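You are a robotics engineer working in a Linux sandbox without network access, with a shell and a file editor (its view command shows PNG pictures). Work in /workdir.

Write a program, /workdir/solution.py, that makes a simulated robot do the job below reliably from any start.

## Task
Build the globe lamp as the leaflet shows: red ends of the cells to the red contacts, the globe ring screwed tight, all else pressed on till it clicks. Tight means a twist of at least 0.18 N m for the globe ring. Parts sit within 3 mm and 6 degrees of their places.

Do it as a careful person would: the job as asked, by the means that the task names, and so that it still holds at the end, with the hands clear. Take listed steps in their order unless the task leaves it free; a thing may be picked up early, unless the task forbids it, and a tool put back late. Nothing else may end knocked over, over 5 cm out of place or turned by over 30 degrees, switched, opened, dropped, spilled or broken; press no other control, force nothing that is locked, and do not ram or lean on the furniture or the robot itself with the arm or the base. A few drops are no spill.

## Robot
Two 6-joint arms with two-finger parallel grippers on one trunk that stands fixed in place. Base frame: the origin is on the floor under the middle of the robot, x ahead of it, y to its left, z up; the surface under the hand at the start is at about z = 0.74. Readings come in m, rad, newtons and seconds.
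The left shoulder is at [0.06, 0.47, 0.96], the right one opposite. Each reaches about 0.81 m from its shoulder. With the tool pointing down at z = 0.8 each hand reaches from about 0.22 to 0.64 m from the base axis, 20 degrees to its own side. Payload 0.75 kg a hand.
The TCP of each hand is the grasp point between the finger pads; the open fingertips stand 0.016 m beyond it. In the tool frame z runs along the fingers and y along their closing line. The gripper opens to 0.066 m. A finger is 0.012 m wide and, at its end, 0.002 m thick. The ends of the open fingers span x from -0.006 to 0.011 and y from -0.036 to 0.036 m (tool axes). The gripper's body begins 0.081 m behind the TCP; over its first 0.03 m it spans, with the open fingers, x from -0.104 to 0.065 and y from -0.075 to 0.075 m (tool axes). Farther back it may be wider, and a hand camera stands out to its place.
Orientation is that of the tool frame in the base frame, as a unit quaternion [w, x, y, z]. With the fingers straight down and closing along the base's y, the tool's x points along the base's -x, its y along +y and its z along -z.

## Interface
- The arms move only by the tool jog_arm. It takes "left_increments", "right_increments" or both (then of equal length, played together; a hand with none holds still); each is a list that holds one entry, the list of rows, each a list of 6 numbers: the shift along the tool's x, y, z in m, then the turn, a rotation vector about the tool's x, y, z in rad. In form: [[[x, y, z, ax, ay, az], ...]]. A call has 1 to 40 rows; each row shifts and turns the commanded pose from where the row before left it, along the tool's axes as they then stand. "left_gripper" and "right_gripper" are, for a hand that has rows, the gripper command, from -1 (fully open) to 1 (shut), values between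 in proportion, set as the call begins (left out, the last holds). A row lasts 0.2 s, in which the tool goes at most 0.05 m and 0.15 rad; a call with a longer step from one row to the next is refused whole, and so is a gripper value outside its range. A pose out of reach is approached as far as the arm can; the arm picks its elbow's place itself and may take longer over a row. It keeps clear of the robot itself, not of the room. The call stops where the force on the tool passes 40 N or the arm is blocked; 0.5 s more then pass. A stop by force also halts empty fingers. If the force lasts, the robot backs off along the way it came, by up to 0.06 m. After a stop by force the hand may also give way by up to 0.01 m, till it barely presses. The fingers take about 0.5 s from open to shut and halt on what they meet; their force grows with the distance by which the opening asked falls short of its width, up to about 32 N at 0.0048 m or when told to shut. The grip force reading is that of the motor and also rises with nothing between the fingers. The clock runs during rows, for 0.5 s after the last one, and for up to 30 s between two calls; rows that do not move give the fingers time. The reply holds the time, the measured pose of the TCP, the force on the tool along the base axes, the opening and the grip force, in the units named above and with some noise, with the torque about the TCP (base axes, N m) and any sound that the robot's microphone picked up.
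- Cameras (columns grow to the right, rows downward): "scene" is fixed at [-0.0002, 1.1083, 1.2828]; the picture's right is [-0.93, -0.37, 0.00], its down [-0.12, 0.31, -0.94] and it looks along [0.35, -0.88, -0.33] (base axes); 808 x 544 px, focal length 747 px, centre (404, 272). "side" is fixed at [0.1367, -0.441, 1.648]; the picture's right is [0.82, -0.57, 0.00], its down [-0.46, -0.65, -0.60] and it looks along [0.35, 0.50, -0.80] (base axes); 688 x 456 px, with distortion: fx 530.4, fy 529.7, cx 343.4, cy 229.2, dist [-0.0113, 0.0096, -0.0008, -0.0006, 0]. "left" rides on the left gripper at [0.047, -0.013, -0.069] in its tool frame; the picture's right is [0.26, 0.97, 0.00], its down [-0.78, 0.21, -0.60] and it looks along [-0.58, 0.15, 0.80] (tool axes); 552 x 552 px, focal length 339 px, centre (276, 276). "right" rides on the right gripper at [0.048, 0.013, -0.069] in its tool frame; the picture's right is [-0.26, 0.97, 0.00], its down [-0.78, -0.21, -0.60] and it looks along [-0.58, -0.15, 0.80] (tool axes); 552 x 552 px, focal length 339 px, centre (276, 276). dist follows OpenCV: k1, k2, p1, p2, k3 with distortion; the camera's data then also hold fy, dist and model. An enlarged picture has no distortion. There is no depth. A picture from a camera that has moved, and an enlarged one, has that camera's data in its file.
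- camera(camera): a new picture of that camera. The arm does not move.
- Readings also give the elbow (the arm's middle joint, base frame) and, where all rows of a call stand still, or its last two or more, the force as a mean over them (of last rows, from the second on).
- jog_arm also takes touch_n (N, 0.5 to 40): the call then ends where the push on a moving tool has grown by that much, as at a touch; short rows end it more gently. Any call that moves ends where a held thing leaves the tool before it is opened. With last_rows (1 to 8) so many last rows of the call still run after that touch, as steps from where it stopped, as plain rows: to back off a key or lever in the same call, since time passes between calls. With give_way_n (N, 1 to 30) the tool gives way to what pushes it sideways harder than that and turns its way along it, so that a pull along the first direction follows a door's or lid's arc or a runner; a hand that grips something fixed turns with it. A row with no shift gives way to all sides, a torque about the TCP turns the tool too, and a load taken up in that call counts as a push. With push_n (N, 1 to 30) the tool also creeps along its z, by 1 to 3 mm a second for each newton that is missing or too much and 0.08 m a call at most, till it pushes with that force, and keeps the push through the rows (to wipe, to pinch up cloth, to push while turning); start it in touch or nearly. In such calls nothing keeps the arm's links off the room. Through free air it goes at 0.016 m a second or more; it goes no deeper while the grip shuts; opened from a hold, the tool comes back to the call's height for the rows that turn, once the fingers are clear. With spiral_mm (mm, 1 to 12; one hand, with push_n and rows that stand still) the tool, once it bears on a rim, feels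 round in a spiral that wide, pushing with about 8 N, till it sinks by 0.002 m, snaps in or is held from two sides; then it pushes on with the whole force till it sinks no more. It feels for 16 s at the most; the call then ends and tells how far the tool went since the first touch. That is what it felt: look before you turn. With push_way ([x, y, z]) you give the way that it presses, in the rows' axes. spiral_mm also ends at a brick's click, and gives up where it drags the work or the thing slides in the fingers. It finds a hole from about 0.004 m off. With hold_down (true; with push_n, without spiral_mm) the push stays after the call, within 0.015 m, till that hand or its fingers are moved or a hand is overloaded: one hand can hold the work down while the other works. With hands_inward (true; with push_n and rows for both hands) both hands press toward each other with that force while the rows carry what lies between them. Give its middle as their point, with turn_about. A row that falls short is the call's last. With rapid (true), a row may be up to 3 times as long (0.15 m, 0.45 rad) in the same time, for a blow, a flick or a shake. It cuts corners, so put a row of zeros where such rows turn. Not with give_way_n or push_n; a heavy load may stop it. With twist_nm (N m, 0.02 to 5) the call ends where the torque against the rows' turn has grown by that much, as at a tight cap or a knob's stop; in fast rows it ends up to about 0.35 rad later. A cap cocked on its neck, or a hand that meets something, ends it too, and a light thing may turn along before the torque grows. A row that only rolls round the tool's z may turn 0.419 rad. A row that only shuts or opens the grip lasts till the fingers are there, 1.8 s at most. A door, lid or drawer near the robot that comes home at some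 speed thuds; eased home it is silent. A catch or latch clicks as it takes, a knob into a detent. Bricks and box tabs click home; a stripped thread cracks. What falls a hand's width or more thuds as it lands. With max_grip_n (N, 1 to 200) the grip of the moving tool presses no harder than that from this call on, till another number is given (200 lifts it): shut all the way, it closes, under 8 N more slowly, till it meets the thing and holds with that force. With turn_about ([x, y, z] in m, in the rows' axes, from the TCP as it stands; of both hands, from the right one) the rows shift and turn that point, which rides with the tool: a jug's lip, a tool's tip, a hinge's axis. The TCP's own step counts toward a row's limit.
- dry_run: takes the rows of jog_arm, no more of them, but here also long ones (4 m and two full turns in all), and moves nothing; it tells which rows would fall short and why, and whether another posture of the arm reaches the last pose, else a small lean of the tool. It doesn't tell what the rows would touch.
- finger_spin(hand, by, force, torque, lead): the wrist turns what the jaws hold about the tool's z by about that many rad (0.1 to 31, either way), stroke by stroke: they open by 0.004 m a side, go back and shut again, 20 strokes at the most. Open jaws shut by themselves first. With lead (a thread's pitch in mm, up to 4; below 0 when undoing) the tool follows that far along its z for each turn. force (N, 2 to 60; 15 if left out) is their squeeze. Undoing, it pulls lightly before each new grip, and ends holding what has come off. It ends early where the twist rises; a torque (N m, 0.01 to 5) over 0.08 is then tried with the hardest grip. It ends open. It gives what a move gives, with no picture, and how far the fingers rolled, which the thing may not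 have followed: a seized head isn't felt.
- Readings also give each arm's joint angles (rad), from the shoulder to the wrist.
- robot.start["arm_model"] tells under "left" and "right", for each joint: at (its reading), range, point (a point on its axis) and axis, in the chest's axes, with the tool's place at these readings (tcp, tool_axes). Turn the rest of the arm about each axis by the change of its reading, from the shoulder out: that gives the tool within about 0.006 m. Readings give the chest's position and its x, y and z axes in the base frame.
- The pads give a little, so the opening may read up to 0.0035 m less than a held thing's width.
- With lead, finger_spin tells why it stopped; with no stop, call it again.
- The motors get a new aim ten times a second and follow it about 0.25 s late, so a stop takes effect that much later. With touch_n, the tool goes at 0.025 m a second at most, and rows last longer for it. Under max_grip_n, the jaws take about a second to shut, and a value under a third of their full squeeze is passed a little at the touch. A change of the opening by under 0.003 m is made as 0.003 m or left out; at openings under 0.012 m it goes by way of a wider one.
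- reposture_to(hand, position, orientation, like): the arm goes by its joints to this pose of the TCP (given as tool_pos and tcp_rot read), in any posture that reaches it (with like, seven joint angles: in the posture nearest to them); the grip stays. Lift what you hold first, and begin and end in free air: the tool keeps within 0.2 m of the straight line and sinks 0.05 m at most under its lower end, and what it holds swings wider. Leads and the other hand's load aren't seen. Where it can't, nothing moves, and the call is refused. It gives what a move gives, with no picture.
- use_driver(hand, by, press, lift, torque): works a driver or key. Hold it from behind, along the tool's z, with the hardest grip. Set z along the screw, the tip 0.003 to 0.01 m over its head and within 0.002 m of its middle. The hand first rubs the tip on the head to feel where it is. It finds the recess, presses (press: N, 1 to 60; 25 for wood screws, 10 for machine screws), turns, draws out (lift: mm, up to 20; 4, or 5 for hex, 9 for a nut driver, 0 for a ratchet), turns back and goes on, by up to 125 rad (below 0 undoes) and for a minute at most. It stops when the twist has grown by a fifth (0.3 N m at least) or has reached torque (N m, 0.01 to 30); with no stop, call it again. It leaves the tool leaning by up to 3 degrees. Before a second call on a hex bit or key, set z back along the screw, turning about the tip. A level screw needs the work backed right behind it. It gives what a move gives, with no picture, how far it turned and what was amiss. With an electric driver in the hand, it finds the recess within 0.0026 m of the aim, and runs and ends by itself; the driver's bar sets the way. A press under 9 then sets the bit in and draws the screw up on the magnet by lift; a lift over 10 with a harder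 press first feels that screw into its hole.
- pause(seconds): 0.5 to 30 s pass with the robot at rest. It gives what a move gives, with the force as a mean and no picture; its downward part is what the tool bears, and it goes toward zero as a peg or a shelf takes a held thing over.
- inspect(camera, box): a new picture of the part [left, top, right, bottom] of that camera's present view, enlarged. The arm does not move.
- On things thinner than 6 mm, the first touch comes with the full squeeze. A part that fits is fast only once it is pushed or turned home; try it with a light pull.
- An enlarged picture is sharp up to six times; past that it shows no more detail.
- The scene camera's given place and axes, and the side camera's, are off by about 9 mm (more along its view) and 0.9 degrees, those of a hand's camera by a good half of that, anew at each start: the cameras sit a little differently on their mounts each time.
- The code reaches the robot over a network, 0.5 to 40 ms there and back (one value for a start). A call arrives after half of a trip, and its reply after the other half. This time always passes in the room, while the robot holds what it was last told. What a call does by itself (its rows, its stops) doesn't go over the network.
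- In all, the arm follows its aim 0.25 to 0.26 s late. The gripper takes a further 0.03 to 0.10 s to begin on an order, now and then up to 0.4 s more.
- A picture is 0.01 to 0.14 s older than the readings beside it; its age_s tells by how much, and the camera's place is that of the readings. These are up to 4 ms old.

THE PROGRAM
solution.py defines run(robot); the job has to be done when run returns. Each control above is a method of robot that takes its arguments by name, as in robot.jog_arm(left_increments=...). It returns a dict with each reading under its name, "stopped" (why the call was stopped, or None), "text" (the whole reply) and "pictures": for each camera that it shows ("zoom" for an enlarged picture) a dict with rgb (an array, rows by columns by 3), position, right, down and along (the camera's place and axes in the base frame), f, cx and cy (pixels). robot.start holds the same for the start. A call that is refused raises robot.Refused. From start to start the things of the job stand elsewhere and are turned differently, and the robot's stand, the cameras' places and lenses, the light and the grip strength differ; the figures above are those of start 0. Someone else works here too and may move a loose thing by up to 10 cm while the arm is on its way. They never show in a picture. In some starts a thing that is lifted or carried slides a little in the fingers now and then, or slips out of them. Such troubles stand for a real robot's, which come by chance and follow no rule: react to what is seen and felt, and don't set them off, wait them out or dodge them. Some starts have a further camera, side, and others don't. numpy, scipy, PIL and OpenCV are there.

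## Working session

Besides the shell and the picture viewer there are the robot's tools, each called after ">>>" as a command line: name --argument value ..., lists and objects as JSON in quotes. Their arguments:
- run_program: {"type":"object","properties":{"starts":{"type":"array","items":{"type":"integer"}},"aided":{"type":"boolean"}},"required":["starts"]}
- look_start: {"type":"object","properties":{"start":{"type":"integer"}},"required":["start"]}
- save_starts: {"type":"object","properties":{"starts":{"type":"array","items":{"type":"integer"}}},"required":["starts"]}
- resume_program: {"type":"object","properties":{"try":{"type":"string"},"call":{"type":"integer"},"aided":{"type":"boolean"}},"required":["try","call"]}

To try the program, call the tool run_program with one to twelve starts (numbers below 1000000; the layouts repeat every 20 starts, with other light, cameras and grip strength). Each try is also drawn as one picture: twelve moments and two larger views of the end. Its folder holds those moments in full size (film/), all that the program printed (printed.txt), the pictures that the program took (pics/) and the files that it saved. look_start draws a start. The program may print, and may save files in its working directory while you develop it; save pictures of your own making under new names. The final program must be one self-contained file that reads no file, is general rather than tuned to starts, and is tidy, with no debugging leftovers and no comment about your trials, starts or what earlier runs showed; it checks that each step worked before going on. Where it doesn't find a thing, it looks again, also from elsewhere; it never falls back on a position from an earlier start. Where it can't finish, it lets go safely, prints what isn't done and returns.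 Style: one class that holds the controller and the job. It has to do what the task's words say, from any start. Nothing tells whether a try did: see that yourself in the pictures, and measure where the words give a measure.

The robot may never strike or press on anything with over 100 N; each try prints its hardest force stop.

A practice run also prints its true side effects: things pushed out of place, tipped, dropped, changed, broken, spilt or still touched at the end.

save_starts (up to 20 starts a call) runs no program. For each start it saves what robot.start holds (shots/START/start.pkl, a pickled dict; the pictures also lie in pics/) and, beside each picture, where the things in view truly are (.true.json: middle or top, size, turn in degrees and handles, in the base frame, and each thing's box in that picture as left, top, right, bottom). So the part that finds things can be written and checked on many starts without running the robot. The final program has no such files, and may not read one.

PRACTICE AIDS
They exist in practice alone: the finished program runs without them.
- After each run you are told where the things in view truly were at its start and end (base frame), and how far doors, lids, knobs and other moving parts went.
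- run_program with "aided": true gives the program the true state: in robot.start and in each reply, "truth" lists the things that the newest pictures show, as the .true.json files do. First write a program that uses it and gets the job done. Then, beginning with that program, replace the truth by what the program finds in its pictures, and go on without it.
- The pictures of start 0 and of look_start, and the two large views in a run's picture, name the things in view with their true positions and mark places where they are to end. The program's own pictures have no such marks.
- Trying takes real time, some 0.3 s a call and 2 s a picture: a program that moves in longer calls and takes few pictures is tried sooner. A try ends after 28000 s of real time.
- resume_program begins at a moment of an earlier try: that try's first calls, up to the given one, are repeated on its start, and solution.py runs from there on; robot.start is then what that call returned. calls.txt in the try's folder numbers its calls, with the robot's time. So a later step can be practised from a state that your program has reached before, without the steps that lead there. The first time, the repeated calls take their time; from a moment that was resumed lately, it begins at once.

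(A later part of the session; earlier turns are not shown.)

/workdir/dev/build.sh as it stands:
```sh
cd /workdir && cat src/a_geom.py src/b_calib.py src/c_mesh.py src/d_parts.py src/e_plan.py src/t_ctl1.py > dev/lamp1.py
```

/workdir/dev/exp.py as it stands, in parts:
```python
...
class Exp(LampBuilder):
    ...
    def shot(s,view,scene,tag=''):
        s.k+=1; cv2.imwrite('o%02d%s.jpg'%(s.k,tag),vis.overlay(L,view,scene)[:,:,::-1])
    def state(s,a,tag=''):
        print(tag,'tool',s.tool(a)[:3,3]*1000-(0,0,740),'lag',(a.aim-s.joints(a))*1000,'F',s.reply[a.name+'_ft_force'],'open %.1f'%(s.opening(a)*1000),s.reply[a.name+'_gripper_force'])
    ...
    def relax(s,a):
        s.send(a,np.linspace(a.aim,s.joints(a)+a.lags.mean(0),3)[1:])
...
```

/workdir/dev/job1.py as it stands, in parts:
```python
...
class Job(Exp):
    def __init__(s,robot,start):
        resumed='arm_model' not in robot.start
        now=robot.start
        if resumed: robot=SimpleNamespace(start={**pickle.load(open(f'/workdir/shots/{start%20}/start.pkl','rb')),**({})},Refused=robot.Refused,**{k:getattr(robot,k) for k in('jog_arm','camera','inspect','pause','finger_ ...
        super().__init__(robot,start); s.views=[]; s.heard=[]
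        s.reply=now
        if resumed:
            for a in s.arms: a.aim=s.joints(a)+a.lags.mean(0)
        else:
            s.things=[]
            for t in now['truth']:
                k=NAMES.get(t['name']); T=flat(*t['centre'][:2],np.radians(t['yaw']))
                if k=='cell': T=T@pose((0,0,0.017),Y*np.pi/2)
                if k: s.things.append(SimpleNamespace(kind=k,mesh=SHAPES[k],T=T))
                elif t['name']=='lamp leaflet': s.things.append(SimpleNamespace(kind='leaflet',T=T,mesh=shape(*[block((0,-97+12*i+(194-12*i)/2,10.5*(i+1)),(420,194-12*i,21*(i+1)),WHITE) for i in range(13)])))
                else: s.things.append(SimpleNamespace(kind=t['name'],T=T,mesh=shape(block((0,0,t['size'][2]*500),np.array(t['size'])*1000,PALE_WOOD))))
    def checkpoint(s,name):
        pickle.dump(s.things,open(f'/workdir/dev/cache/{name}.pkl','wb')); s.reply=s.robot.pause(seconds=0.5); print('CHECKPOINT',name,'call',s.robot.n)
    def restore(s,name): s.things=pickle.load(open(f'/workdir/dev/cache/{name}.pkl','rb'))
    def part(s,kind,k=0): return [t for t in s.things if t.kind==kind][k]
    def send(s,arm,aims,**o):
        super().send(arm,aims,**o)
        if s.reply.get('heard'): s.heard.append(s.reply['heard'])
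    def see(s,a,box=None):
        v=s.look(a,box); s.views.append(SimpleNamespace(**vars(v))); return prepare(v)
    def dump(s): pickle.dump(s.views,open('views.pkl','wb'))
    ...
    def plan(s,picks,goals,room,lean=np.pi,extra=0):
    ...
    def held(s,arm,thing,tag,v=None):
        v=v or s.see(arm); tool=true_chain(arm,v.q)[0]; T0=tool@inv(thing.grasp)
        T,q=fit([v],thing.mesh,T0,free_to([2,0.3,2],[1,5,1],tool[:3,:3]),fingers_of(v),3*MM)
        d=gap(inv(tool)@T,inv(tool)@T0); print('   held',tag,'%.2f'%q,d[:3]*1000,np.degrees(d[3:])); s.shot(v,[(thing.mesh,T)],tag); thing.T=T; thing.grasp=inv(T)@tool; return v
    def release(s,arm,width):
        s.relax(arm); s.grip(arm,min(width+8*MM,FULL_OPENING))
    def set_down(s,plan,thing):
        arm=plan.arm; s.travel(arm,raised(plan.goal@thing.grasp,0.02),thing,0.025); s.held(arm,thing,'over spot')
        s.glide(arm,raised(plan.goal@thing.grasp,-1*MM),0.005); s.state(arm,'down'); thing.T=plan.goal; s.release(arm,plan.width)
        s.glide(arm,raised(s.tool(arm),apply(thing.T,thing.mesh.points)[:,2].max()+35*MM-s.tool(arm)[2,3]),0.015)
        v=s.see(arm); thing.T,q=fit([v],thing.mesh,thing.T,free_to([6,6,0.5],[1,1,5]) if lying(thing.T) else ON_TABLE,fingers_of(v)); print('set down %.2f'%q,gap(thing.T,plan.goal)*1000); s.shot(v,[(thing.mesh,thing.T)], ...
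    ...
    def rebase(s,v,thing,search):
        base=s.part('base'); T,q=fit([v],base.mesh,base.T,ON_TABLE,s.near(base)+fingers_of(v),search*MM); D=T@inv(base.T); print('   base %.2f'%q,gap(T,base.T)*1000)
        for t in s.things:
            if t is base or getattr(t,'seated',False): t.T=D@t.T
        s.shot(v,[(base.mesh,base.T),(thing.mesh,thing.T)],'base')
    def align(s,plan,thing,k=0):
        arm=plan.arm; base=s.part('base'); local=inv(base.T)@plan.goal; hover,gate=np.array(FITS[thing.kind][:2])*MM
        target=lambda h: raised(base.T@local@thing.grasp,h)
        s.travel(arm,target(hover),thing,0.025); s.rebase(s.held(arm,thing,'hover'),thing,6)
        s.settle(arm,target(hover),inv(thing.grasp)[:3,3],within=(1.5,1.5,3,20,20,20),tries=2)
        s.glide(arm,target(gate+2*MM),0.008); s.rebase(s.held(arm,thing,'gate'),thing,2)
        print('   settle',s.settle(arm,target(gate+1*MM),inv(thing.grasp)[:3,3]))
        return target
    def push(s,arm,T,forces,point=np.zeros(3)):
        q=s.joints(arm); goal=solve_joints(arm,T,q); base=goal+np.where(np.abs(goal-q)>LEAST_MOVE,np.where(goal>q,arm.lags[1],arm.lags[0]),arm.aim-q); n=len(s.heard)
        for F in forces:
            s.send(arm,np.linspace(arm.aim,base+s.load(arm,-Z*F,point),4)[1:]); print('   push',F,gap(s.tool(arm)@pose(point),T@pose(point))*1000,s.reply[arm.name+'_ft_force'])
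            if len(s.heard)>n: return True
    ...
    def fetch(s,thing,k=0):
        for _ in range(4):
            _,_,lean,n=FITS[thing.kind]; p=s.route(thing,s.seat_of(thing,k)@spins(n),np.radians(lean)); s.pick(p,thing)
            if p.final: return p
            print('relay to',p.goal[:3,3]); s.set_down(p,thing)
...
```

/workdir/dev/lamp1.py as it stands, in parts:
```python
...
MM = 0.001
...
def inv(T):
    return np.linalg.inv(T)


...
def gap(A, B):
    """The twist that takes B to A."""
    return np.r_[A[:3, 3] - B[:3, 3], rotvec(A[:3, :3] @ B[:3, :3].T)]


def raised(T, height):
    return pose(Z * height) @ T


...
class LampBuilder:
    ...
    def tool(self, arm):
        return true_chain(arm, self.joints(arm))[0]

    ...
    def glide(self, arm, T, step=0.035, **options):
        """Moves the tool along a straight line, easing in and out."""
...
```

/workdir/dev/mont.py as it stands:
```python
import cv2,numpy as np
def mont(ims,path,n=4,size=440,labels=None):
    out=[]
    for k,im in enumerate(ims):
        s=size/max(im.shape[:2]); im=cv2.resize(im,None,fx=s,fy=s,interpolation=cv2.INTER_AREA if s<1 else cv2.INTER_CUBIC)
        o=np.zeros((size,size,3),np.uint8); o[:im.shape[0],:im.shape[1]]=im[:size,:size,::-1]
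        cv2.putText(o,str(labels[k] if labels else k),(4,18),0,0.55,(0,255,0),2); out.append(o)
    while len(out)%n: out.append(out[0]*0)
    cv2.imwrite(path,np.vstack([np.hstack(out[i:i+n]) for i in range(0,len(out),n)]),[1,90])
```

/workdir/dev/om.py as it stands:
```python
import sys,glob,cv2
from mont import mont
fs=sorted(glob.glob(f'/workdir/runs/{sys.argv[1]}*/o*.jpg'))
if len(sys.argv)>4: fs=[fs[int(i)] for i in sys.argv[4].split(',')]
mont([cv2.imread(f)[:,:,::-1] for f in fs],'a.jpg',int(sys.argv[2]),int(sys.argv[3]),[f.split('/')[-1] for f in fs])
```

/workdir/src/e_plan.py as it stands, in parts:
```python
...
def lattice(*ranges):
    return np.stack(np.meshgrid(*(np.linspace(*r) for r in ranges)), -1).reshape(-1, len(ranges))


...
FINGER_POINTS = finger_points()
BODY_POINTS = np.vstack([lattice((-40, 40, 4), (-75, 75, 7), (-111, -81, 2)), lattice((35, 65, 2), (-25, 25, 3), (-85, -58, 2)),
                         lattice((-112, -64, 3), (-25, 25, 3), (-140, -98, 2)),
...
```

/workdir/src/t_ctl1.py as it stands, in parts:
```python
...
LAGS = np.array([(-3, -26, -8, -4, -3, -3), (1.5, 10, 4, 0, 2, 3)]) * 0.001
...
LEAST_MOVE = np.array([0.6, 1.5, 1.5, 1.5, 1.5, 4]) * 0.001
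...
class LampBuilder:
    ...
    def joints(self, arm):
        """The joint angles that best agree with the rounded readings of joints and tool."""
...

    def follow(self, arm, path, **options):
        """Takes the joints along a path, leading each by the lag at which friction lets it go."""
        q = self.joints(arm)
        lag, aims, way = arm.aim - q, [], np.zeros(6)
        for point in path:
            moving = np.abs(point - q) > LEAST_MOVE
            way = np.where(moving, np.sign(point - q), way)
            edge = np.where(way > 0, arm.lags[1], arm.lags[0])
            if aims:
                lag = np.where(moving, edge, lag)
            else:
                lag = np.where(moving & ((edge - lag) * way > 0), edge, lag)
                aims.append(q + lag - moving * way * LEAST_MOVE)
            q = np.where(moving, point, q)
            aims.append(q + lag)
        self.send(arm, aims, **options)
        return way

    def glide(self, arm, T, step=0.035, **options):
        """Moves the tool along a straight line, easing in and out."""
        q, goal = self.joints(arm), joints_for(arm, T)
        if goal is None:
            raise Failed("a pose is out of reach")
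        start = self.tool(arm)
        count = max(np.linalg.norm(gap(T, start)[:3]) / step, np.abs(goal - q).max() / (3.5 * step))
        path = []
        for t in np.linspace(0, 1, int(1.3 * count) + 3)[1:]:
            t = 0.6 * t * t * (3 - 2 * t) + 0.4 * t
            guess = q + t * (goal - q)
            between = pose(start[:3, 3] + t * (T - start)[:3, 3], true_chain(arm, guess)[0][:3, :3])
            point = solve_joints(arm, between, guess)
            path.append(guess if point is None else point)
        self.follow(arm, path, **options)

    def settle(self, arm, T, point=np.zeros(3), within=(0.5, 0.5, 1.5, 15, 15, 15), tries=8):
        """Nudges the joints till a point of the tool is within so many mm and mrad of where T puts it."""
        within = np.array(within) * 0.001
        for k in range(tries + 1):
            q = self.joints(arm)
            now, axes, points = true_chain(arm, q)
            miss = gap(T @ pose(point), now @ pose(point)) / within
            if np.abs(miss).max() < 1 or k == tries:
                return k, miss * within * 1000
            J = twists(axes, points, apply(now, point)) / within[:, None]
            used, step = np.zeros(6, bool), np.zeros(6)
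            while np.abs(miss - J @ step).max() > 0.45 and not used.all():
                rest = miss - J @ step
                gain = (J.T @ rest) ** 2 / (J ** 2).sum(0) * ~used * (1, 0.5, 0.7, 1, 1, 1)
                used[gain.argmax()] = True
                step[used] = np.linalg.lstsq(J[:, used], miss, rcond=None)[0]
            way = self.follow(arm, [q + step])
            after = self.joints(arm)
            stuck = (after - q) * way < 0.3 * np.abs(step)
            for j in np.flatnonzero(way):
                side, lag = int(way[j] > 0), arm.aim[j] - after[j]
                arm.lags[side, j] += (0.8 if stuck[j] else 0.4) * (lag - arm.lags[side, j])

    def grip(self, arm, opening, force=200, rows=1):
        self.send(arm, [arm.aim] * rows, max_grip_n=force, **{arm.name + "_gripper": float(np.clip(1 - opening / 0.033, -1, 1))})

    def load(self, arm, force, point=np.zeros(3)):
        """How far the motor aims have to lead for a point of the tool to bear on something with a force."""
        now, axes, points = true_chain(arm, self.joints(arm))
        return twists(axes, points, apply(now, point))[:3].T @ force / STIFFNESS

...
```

```bash
cd /workdir/dev && python3 om.py 012 5 380
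```

```text
(no output)
```

View /workdir/dev/a.jpg

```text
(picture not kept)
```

```bash
cd /workdir && tail -3 runs/012_start7/calls.txt | cut -c1-200; cat > solution.py <<'E'
import sys; sys.path.insert(0,'/workdir/dev')
from job1 import *
def run(robot):
  print([k for k in robot.start])
  b=Job(robot,7); b.restore('s7stick')
  try:
    l,r=b.arms; base=b.part('base')
    for kind in ('globe','ring'):
        t=b.part(kind); p=b.fetch(t); target=b.align(p,t); a=p.arm
        if kind=='ring':
            for h in (0.068,0.06,0.04,0.02,0.012): b.glide(a,target(h),0.004); print('   ring',h,gap(b.tool(a),target(h))*1000,b.reply[a.name+'_ft_force'])
            b.push(a,target(0.004),(0,3),inv(t.grasp)[:3,3])
        else:
            b.glide(a,target(0.003),0.002); b.push(a,target(0),(0,4,8,12,16,20),inv(t.grasp)[:3,3])
        b.held(a,t,'pushed'); print((inv(base.T)@t.T)[:3,2:].T*1000)
        b.release(a,p.width); b.glide(a,raised(b.tool(a),0.10),0.015); t.seated=True; b.shot(b.see(a),[(t.mesh,t.T)])
        b.checkpoint('s7'+kind)
  finally: b.dump()
E
```

```text
71 108.6 s jog_arm
72 108.6 s camera
73 109.7 s pause
```

>>> resume_program --try "012_start7" --call 73

```text
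start 7: the program crashed; ended at 110 s after 0 calls; force stops 0; side effects: none; picture: runs/013_start7/film.png
truly, at the start (base frame, m): lamp base middle [0.505, 0.023, 0.761], turned -95.0 degrees; lamp globe middle [0.332, 0.336, 0.78], turned 120.0 degrees; lamp cell middle [0.385, -0.163, 0.757], turned -105.0 degrees; lamp cell middle [0.428, -0.174, 0.757], turned -105.0 degrees; cell cover middle [0.525, -0.156, 0.759], turned -62.0 degrees; light stick middle [0.38, 0.039, 0.753], turned -8.0 degrees; globe ring middle [0.626, 0.106, 0.749], turned -16.0 degrees; lamp hat middle [0.326, 0.21, 0.756], turned 19.0 degrees; cell rest middle [0.405, -0.168, 0.746], turned -105.0 degrees; wooden ring middle [0.477, 0.191, 0.745], turned -95.0 degrees
truly, at the end (base frame, m): lamp base middle [0.477, 0.305, 0.761], turned -15.0 degrees; lamp globe middle [0.332, 0.336, 0.78], turned 120.0 degrees; lamp cell middle [0.385, -0.163, 0.757], turned -105.0 degrees; lamp cell middle [0.428, -0.174, 0.757], turned -105.0 degrees; cell cover middle [0.525, -0.156, 0.759], turned -62.0 degrees; light stick middle [0.428, 0.319, 0.791], turned -97.0 degrees; globe ring middle [0.626, 0.106, 0.749], turned -16.0 degrees; lamp hat middle [0.326, 0.21, 0.756], turned 19.0 degrees; wooden ring middle [0.477, 0.191, 0.745], turned -95.0 degrees; cell rest middle [0.405, -0.168, 0.746], turned -105.0 degrees
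['stopped', 'text', 'clock', 'left_tool_pos', 'left_tcp_rot', 'left_ft_force', 'left_mean force', 'left_ft_torque', 'left_opening', 'left_gripper_force', 'left_joint angles', 'left_elbow', 'right_tool_pos', 'right_tcp_rot', 'right_ft_force', 'right_mean force', 'right_ft_torque', 'right_opening', 'right_gripper_force', 'right_joint angles', 'right_elbow', 'chest position', 'chest axes', 'pictures', 'arm_model']
Traceback (most recent call last):
  File "solution.py", line 5, in run
    b=Job(robot,7); b.restore('s7stick')
  File "/workdir/dev/job1.py", line 10, in __init__
    super().__init__(robot,start); s.views=[]; s.heard=[]
    ~~~~~~~~~~~~~~~~^^^^^^^^^^^^^
  File "/workdir/dev/exp.py", line 18, in __init__
    super().__init__(Spy(robot)); s.log=[]; s.k=0
    ~~~~~~~~~~~~~~~~^^^^^^^^^^^^
  File "/workdir/dev/lamp1.py", line 709, in __init__
    self.arms = [self.new_arm("left", 1), self.new_arm("right", -1)]
                 ~~~~~~~~~~~~^^^^^^^^^^^
  File "/workdir/dev/lamp1.py", line 713, in new_arm
    model, picture = start["arm_model"][name], start["pictures"][name]
                                               ~~~~~~~~~~~~~~~~~^^^^^^
KeyError: 'left'
```

```bash
cd /workdir && sed -i "s/resumed='arm_model' not in robot.start/resumed=robot.start['clock']>0/" dev/job1.py && sed -i '/print(\[k for k in robot.start/d' solution.py
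```

```text
(no output)
```

>>> resume_program --try "012_start7" --call 73

```text
start 7: the program crashed; ended at 153 s after 33 calls; force stops 0; side effects: none; picture: runs/014_start7/film.png
truly, at the start (base frame, m): lamp base middle [0.505, 0.023, 0.761], turned -95.0 degrees; lamp globe middle [0.332, 0.336, 0.78], turned 120.0 degrees; lamp cell middle [0.385, -0.163, 0.757], turned -105.0 degrees; lamp cell middle [0.428, -0.174, 0.757], turned -105.0 degrees; cell cover middle [0.525, -0.156, 0.759], turned -62.0 degrees; light stick middle [0.38, 0.039, 0.753], turned -8.0 degrees; globe ring middle [0.626, 0.106, 0.749], turned -16.0 degrees; lamp hat middle [0.326, 0.21, 0.756], turned 19.0 degrees; cell rest middle [0.405, -0.168, 0.746], turned -105.0 degrees; wooden ring middle [0.477, 0.191, 0.745], turned -95.0 degrees
truly, at the end (base frame, m): lamp base middle [0.477, 0.305, 0.761], turned -15.0 degrees; lamp globe middle [0.429, 0.32, 0.817], turned 135.0 degrees; lamp cell middle [0.385, -0.163, 0.757], turned -105.0 degrees; lamp cell middle [0.428, -0.174, 0.757], turned -105.0 degrees; cell cover middle [0.525, -0.156, 0.759], turned -62.0 degrees; light stick middle [0.429, 0.319, 0.791], turned -97.0 degrees; globe ring middle [0.626, 0.106, 0.749], turned -16.0 degrees; lamp hat middle [0.326, 0.21, 0.756], turned 19.0 degrees; wooden ring middle [0.477, 0.191, 0.745], turned -95.0 degrees; cell rest middle [0.405, -0.168, 0.746], turned -105.0 degrees
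plan left cost 0.00 lean at goal 0
globe 1.00 [334.2 335.8 740. ] lean 0
globe 1.00 [334.4 335.7 739.8] lean 0
(4, array([-3.7,  2.6, -6.1, 12.7, 13.1, 11.6]))
shut tool [341.1 331.5  33.7] lag [ -1.2  40.8   6.3 -20.7  -6.4  13.3] F [2.3, -2.1, 5.2] open 40.3 28.7
   held on table 1.00 [-0.1 -0.2 -0.2] [ 0.1 -0.   0. ]
lifted tool [343.9 330.4  70. ] lag [  0.4   5.4  -6.  -20.6  -4.2  18.1] F [-1.8, 0.5, -10.5] open 40.3 28.9
   held lifted 1.00 [-0. -0.  0.] [ 0.  0. -0.]
   held hover 0.91 [ 0.1 -0.1 -0. ] [0.1 0.1 0.1]
   base 1.00 [ 0.4  0.2 -0.1 -0.1 -0.2  0.8]
   held gate 1.00 [ 0.  0. -0.] [-0.  0.  0.]
   base 1.00 [-0.2  0.1  0.2  0.1  0.5  0.7]
   settle (1, array([ 0. , -0.4, -0.4,  0.6,  4.5,  2.1]))
   push 0 [ 1.7  0.1  0.8 -2.5 -3.6  2.9] [-0.6, -0.1, 7.3]
   push 4 [ 1.8  0.2  0.8 -1.3 -4.   1.7] [-0.4, 0.3, 9.1]
   push 8 [ 1.8  0.3  0.6 -1.7 -5.3  3.3] [0.6, -1.7, 13.8]
   push 12 [ 1.8  0.3  0.6 -1.7 -5.3  3.3] [3.9, -1.9, 14.9]
   push 16 [ 1.9  0.2  0.4 -2.1 -5.8  3.9] [0.1, -1.3, 19.0]
   push 20 [ 1.8  0.3  0.4 -2.  -5.5  4. ] [9.7, -4.7, 22.5]
   held pushed 1.00 [ 0.1  0.  -0.2] [-0.1  0.3  0.1]
[[  -0.2   -0.7 1000. ]
 [ -48.4    0.5   37.6]]
CHECKPOINT s7globe call 33
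route time 0.9798941612243652
Traceback (most recent call last):
  File "solution.py", line 8, in run
    t=b.part(kind); p=b.fetch(t); target=b.align(p,t); a=p.arm
                      ~~~~~~~^^^
  File "/workdir/dev/job1.py", line 148, in fetch
    _,_,lean,n=FITS[thing.kind]; p=s.route(thing,s.seat_of(thing,k)@spins(n),np.radians(lean)); s.pick(p,thing)
                                                                                                ~~~~~~^^^^^^^^^
  File "/workdir/dev/job1.py", line 79, in pick
    arm=plan.arm; s.grip(arm,min(plan.width+16*MM,FULL_OPENING)); tool=thing.T@plan.grasp
        ^^^^^^^^
AttributeError: 'types.SimpleNamespace' object has no attribute 'arm'
```

```bash
cd /workdir/dev && python3 -c "
import glob,cv2
from mont import mont
fs=sorted(glob.glob('../runs/002_start11/pics/*zoom.png'))
mont([cv2.imread(f)[:,:,::-1] for f in fs[:6]],'a.jpg',3,620)
"
```

```text
(no output)
```

View /workdir/dev/a.jpg

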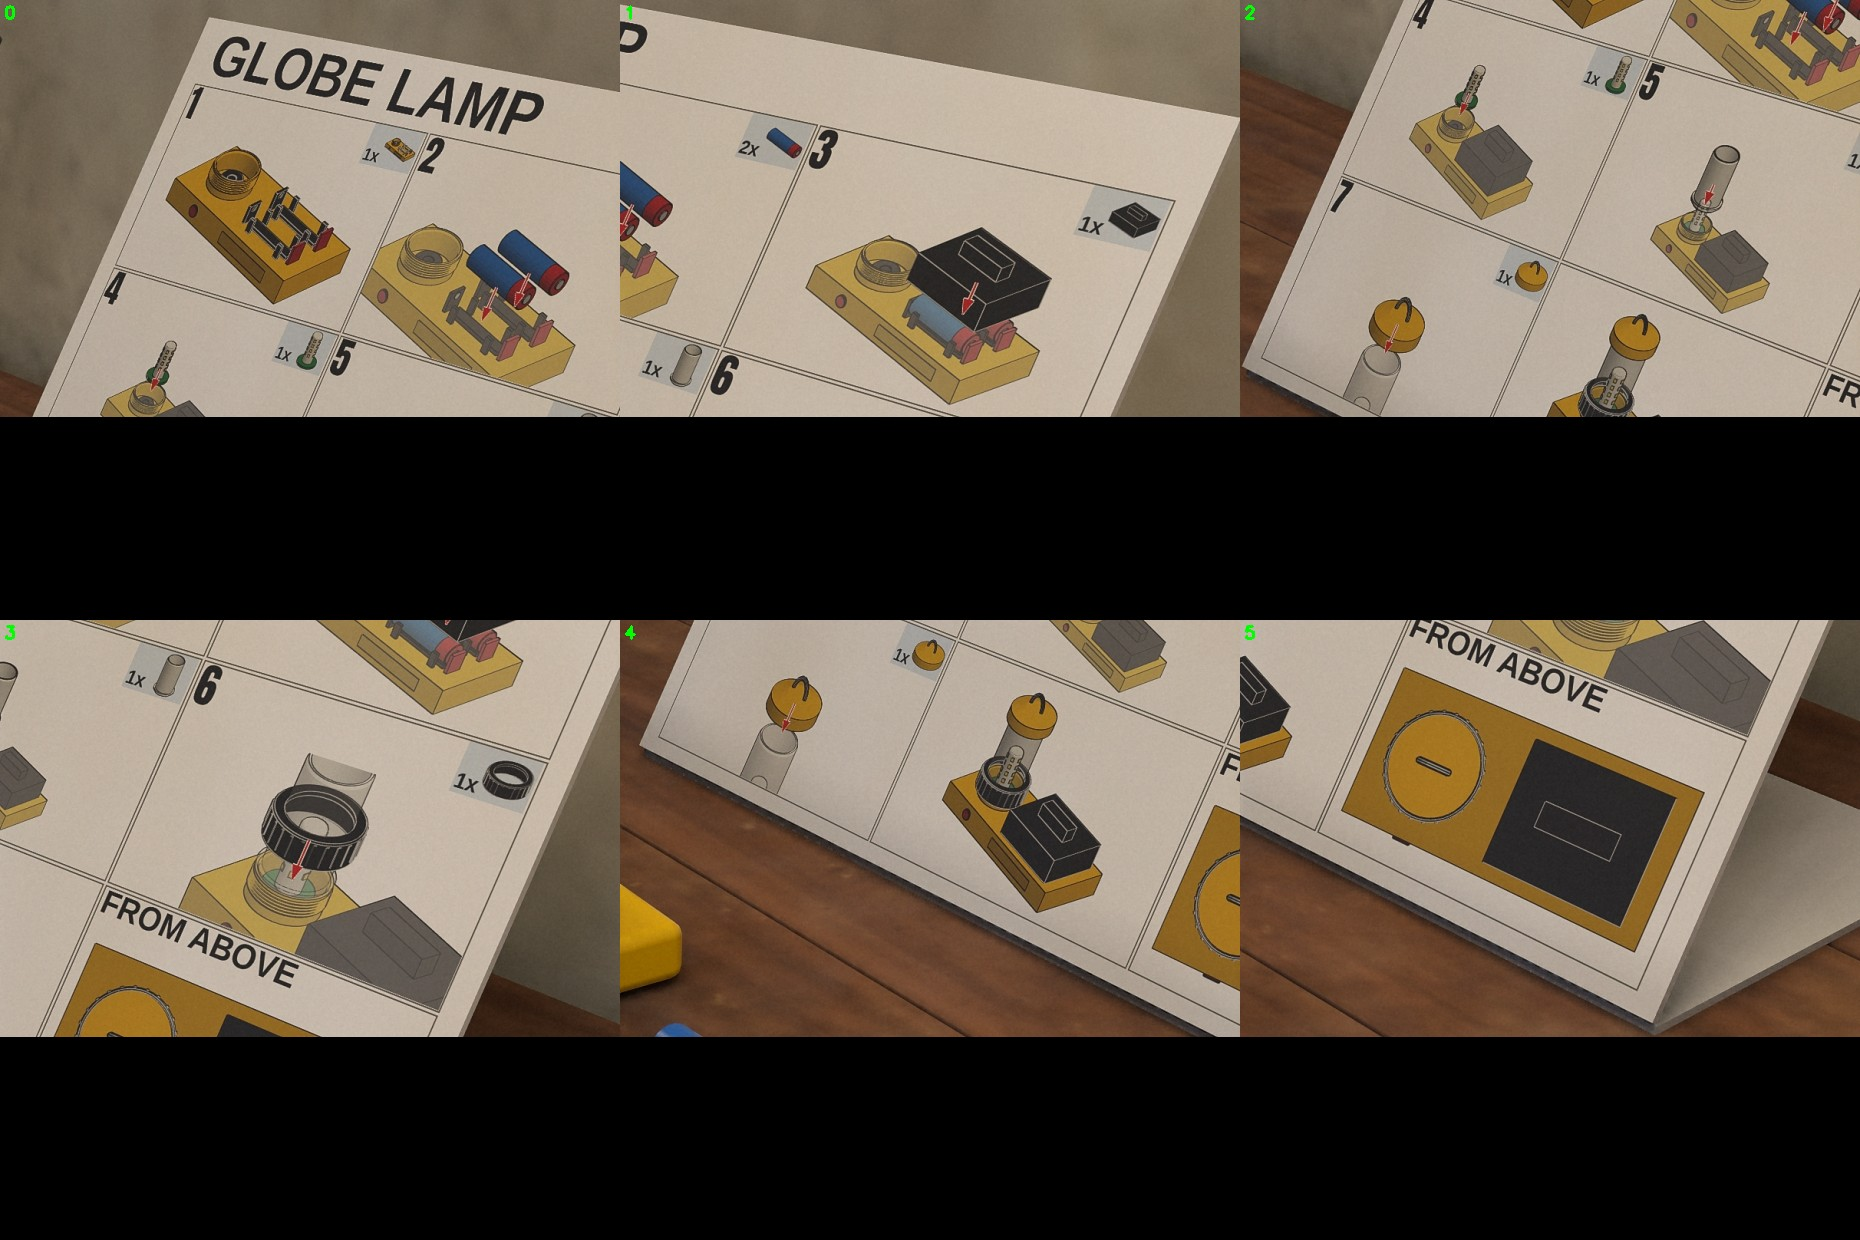

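```bash
cd /workdir && python3 - <<'E'
s=open('src/e_plan.py').read()
s=s.replace("lattice((35, 65, 2), (-25, 25, 3), (-85, -58, 2))","lattice((42, 66, 2), (-24, 24, 3), (-85, -62, 2))")
open('src/e_plan.py','w').write(s)
s=open('src/t_ctl1.py').read()
old=s[s.index("    def follow("):s.index("    def glide(")]
new='''    def follow(self, arm, path, free=True, **options):
        """Takes the joints along a path, leading each by the lag at which friction lets it go.
        Where the hand ends in free air, it learns those lags."""
        q = self.joints(arm)
        lag, aims, way, turned = arm.aim - q, [], np.zeros(6), q
        for point in path:
            moving = np.abs(point - q) > LEAST_MOVE
            turned = np.where(moving & (np.sign(point - q) != way), q, turned)
            way = np.where(moving, np.sign(point - q), way)
            edge = np.where(way > 0, arm.lags[1], arm.lags[0])
            if aims:
                lag = np.where(moving, edge, lag)
            else:
                lag = np.where(moving & ((edge - lag) * way > 0), edge, lag)
                aims.append(q + lag - moving * way * LEAST_MOVE)
            q = np.where(moving, point, q)
            aims.append(q + lag)
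        self.send(arm, aims, **options)
        after = self.joints(arm)
        for j in np.flatnonzero(way * free):
            side = int(way[j] > 0)
            surprise = arm.aim[j] - after[j] - arm.lags[side, j]
            stuck = (after - turned)[j] / (q - turned)[j] < 0.3
            common = surprise - np.clip(surprise, -0.004, 0.004)
            arm.lags[:, j] += 0.8 * common * (not stuck)
            arm.lags[side, j] += 0.8 * surprise if stuck else 0.35 * (surprise - common)
        middle, half = arm.lags.mean(0), np.diff(LAGS, axis=0)[0] / 2
        arm.lags = middle + np.outer((-1, 1), np.clip(np.diff(arm.lags, axis=0)[0] / 2, 0.4 * half, 1.5 * half + 0.003))

'''
s=s.replace(old,new)
old=s[s.index("            way = self.follow(arm, [q + step])"):s.index("    def grip(")]
s=s.replace(old,"            self.follow(arm, [q + step])\n\n")
open('src/t_ctl1.py','w').write(s)
s=open('dev/job1.py').read()
s=s.replace("pickle.dump(s.things,open(f'/workdir/dev/cache/{name}.pkl','wb'));","pickle.dump(s.things,open(f'/workdir/dev/cache/{name}.pkl','wb')); pickle.dump([(a.aim,a.lags) for a in s.arms],open(f'/workdir/dev/cache/{name}_arms.pkl','wb'));")
s=s.replace("def restore(s,name): s.things=pickle.load(open(f'/workdir/dev/cache/{name}.pkl','rb'))","""def restore(s,name):
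        s.things=pickle.load(open(f'/workdir/dev/cache/{name}.pkl','rb')); f=f'/workdir/dev/cache/{name}_arms.pkl'
        if os.path.exists(f):
            for a,x in zip(s.arms,pickle.load(open(f,'rb'))): a.aim,a.lags=x""")
s=s.replace("s.glide(arm,raised(plan.goal@thing.grasp,-1*MM),0.005)","s.glide(arm,raised(plan.goal@thing.grasp,-1*MM),0.005,free=False)")
open('dev/job1.py','w').write(s)
E
sh dev/build.sh; cat > solution.py <<'E'
import sys; sys.path.insert(0,'/workdir/dev')
from job1 import *
def run(robot):
  b=Job(robot,7); b.restore('s7stick')
  try:
    l,r=b.arms; base=b.part('base')
    for kind in ('globe','ring'):
        t=b.part(kind); p=b.fetch(t); target=b.align(p,t); a=p.arm
        if kind=='ring':
            for h in (0.068,0.06,0.04,0.02,0.012): b.glide(a,target(h),0.004,free=False); print('   ring',h,gap(b.tool(a),target(h))*1000,b.reply[a.name+'_ft_force'])
            b.push(a,target(0.004),(0,3),inv(t.grasp)[:3,3])
        else:
            b.glide(a,target(0.002),0.002); print(b.settle(a,target(0.002),inv(t.grasp)[:3,3])); b.push(a,target(0),(0,10,20,25,30,35),inv(t.grasp)[:3,3])
            b.held(a,t,'pushed'); b.relax(a); b.glide(a,target(0.006),0.002); b.state(a,'pull'); b.rebase(b.held(a,t,'pulled'),t,4); print((inv(base.T)@t.T)[:3,2:].T*1000); b.push(a,target(0),(0,10),inv(t.grasp)[:3,3])
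        b.held(a,t,'pushed'); print((inv(base.T)@t.T)[:3,2:].T*1000)
        b.release(a,p.width); b.glide(a,raised(b.tool(a),0.10),0.015); t.seated=True; b.shot(b.see(a),[(t.mesh,t.T)])
        b.checkpoint('s7'+kind)
  finally: b.dump()
E
```

```text
(no output)
```

>>> resume_program --try "012_start7" --call 73

```text
start 7: the program crashed; ended at 171 s after 49 calls; force stops 1, the hardest at 40 N; side effects: none; picture: runs/015_start7/film.png
truly, at the start (base frame, m): lamp base middle [0.505, 0.023, 0.761], turned -95.0 degrees; lamp globe middle [0.332, 0.336, 0.78], turned 120.0 degrees; lamp cell middle [0.385, -0.163, 0.757], turned -105.0 degrees; lamp cell middle [0.428, -0.174, 0.757], turned -105.0 degrees; cell cover middle [0.525, -0.156, 0.759], turned -62.0 degrees; light stick middle [0.38, 0.039, 0.753], turned -8.0 degrees; globe ring middle [0.626, 0.106, 0.749], turned -16.0 degrees; lamp hat middle [0.326, 0.21, 0.756], turned 19.0 degrees; cell rest middle [0.405, -0.168, 0.746], turned -105.0 degrees; wooden ring middle [0.477, 0.191, 0.745], turned -95.0 degrees
truly, at the end (base frame, m): lamp base middle [0.486, 0.301, 0.761], turned -14.0 degrees; lamp globe middle [0.43, 0.322, 0.819], turned 135.0 degrees; lamp cell middle [0.385, -0.163, 0.757], turned -105.0 degrees; lamp cell middle [0.428, -0.174, 0.757], turned -105.0 degrees; cell cover middle [0.525, -0.156, 0.759], turned -62.0 degrees; light stick middle [0.439, 0.314, 0.791], turned -96.0 degrees; globe ring middle [0.626, 0.106, 0.749], turned -16.0 degrees; lamp hat middle [0.326, 0.21, 0.756], turned 19.0 degrees; wooden ring middle [0.477, 0.191, 0.745], turned -95.0 degrees; cell rest middle [0.405, -0.168, 0.746], turned -105.0 degrees
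  -0.7   4.  -14.1   8.1] [-1.5, -0.2, 27.4]
   push 30 [  0.9  -0.3  -1.3   5.7 -16.    4.5] [10.7, -4.9, 33.0]
   [37 jog_arm] {'stops so far': '1, the hardest at 40 N', 'stopped in row 3 (left hand)': 'the force on the tool passed its limit at 40 N (the readings are from after the stop); the commanded pose is now the measured one'}
STOP stopped in row 3 (left hand): the force on the tool passed its limit at 40 N (the readings are from after the stop); the commanded pose is now the measured one
   push 35 [  0.8  -0.3  -1.4   7.8 -18.2   2.5] [-2.7, 0.6, 4.0]
   held pushed 1.00 [-0.1  0.3 -1.9] [0.1 0.3 0.1]
   [39 jog_arm] {'stops so far': '1, the hardest at 40 N'}
   [40 jog_arm] {'stops so far': '1, the hardest at 40 N'}
pull tool [450.8 312.   99.6] lag [ -0.5 111.4  23.5 -21.2   8.1   2.3] F [-7.4, 3.0, 1.2] open 40.3 29.2
   held pulled 1.00 [-0.  -0.1 -0.9] [ 0.9  0.6 -0.3]
   base 0.90 [-3.6 -0.9  0.   0.  -0.1 12. ]
[[-81.9  35.8 996. ]
 [-27.1  -1.3  76.8]]
   [42 jog_arm] {'stops so far': '1, the hardest at 40 N'}
   push 0 [ 14.5  -5.6  17.5 -18.3 -56.8   4.2] [3.2, -0.8, 4.9]
   [43 jog_arm] {'stops so far': '1, the hardest at 40 N'}
   push 10 [  8.9  -4.6   9.5 -10.5 -41.1   5.2] [2.5, -1.7, 3.6]
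   held pushed 1.00 [0.1 0.  0.5] [0.3 0.4 0. ]
[[-35.    6.1 999.4]
 [-40.5  -2.1  46.1]]
   [45 jog_arm] {'stops so far': '1, the hardest at 40 N'}
   [46 jog_arm] {'stops so far': '1, the hardest at 40 N'}
   [47 jog_arm] {'stops so far': '1, the hardest at 40 N'}
   [49 pause] {'stops so far': '1, the hardest at 40 N'}
CHECKPOINT s7globe call 49
route time 1.2045111656188965
Traceback (most recent call last):
  File "solution.py", line 8, in run
    t=b.part(kind); p=b.fetch(t); target=b.align(p,t); a=p.arm
                      ~~~~~~~^^^
  File "/workdir/dev/job1.py", line 151, in fetch
    _,_,lean,n=FITS[thing.kind]; p=s.route(thing,s.seat_of(thing,k)@spins(n),np.radians(lean)); s.pick(p,thing)
                                                                                                ~~~~~~^^^^^^^^^
  File "/workdir/dev/job1.py", line 82, in pick
    arm=plan.arm; s.grip(arm,min(plan.width+16*MM,FULL_OPENING)); tool=thing.T@plan.grasp
        ^^^^^^^^
AttributeError: 'types.SimpleNamespace' object has no attribute 'arm'
```

```bash
cd /workdir && ls && ls dev dev/cache src 2>/dev/null; cat dev/build.sh; wc -l src/* dev/src/* dev/job1.py dev/exp.py 2>/dev/null; cat solution.py
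```

```text
dev
pics
runs
shots
solution.py
src
start0
dev:
__pycache__
a.jpg
a.png
b.jpg
b.png
ba.py
ba2.py
build.sh
cache
exp.py
f_base.py
f_rest.py
fitk.py
job1.py
kin.py
lamp0.py
lamp1.py
lay.py
m_left0.jpg
m_left1.jpg
m_right0.jpg
m_right1.jpg
m_scene0.jpg
m_scene1.jpg
m_side0.jpg
m_side1.jpg
mont.py
o16.txt
om.py
sfm.py
shapefit.py
stiff.py
t1.py
t2.py
t3.py
t4.py
t5.py
tri.py
tri2.py
util.py
vis.py

dev/cache:
cal15.pkl
cal3.pkl
cal7.pkl
s7base.pkl
s7globe.pkl
s7globe_arms.pkl
s7stick.pkl
survey15.pkl

src:
a_geom.py
b_calib.py
c_mesh.py
d_parts.py
e_plan.py
t_ctl0.py
t_ctl1.py
cd /workdir && cat src/a_geom.py src/b_calib.py src/c_mesh.py src/d_parts.py src/e_plan.py src/t_ctl1.py > dev/lamp1.py
  181 src/a_geom.py
  169 src/b_calib.py
  204 src/c_mesh.py
   39 src/d_parts.py
   95 src/e_plan.py
   96 src/t_ctl0.py
  172 src/t_ctl1.py
  154 dev/job1.py
   54 dev/exp.py
 1164 total
import sys; sys.path.insert(0,'/workdir/dev')
from job1 import *
def run(robot):
  b=Job(robot,7); b.restore('s7stick')
  try:
    l,r=b.arms; base=b.part('base')
    for kind in ('globe','ring'):
        t=b.part(kind); p=b.fetch(t); target=b.align(p,t); a=p.arm
        if kind=='ring':
            for h in (0.068,0.06,0.04,0.02,0.012): b.glide(a,target(h),0.004,free=False); print('   ring',h,gap(b.tool(a),target(h))*1000,b.reply[a.name+'_ft_force'])
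            b.push(a,target(0.004),(0,3),inv(t.grasp)[:3,3])
        else:
            b.glide(a,target(0.002),0.002); print(b.settle(a,target(0.002),inv(t.grasp)[:3,3])); b.push(a,target(0),(0,10,20,25,30,35),inv(t.grasp)[:3,3])
            b.held(a,t,'pushed'); b.relax(a); b.glide(a,target(0.006),0.002); b.state(a,'pull'); b.rebase(b.held(a,t,'pulled'),t,4); print((inv(base.T)@t.T)[:3,2:].T*1000); b.push(a,target(0),(0,10),inv(t.grasp)[:3,3])
        b.held(a,t,'pushed'); print((inv(base.T)@t.T)[:3,2:].T*1000)
        b.release(a,p.width); b.glide(a,raised(b.tool(a),0.10),0.015); t.seated=True; b.shot(b.see(a),[(t.mesh,t.T)])
        b.checkpoint('s7'+kind)
  finally: b.dump()
```

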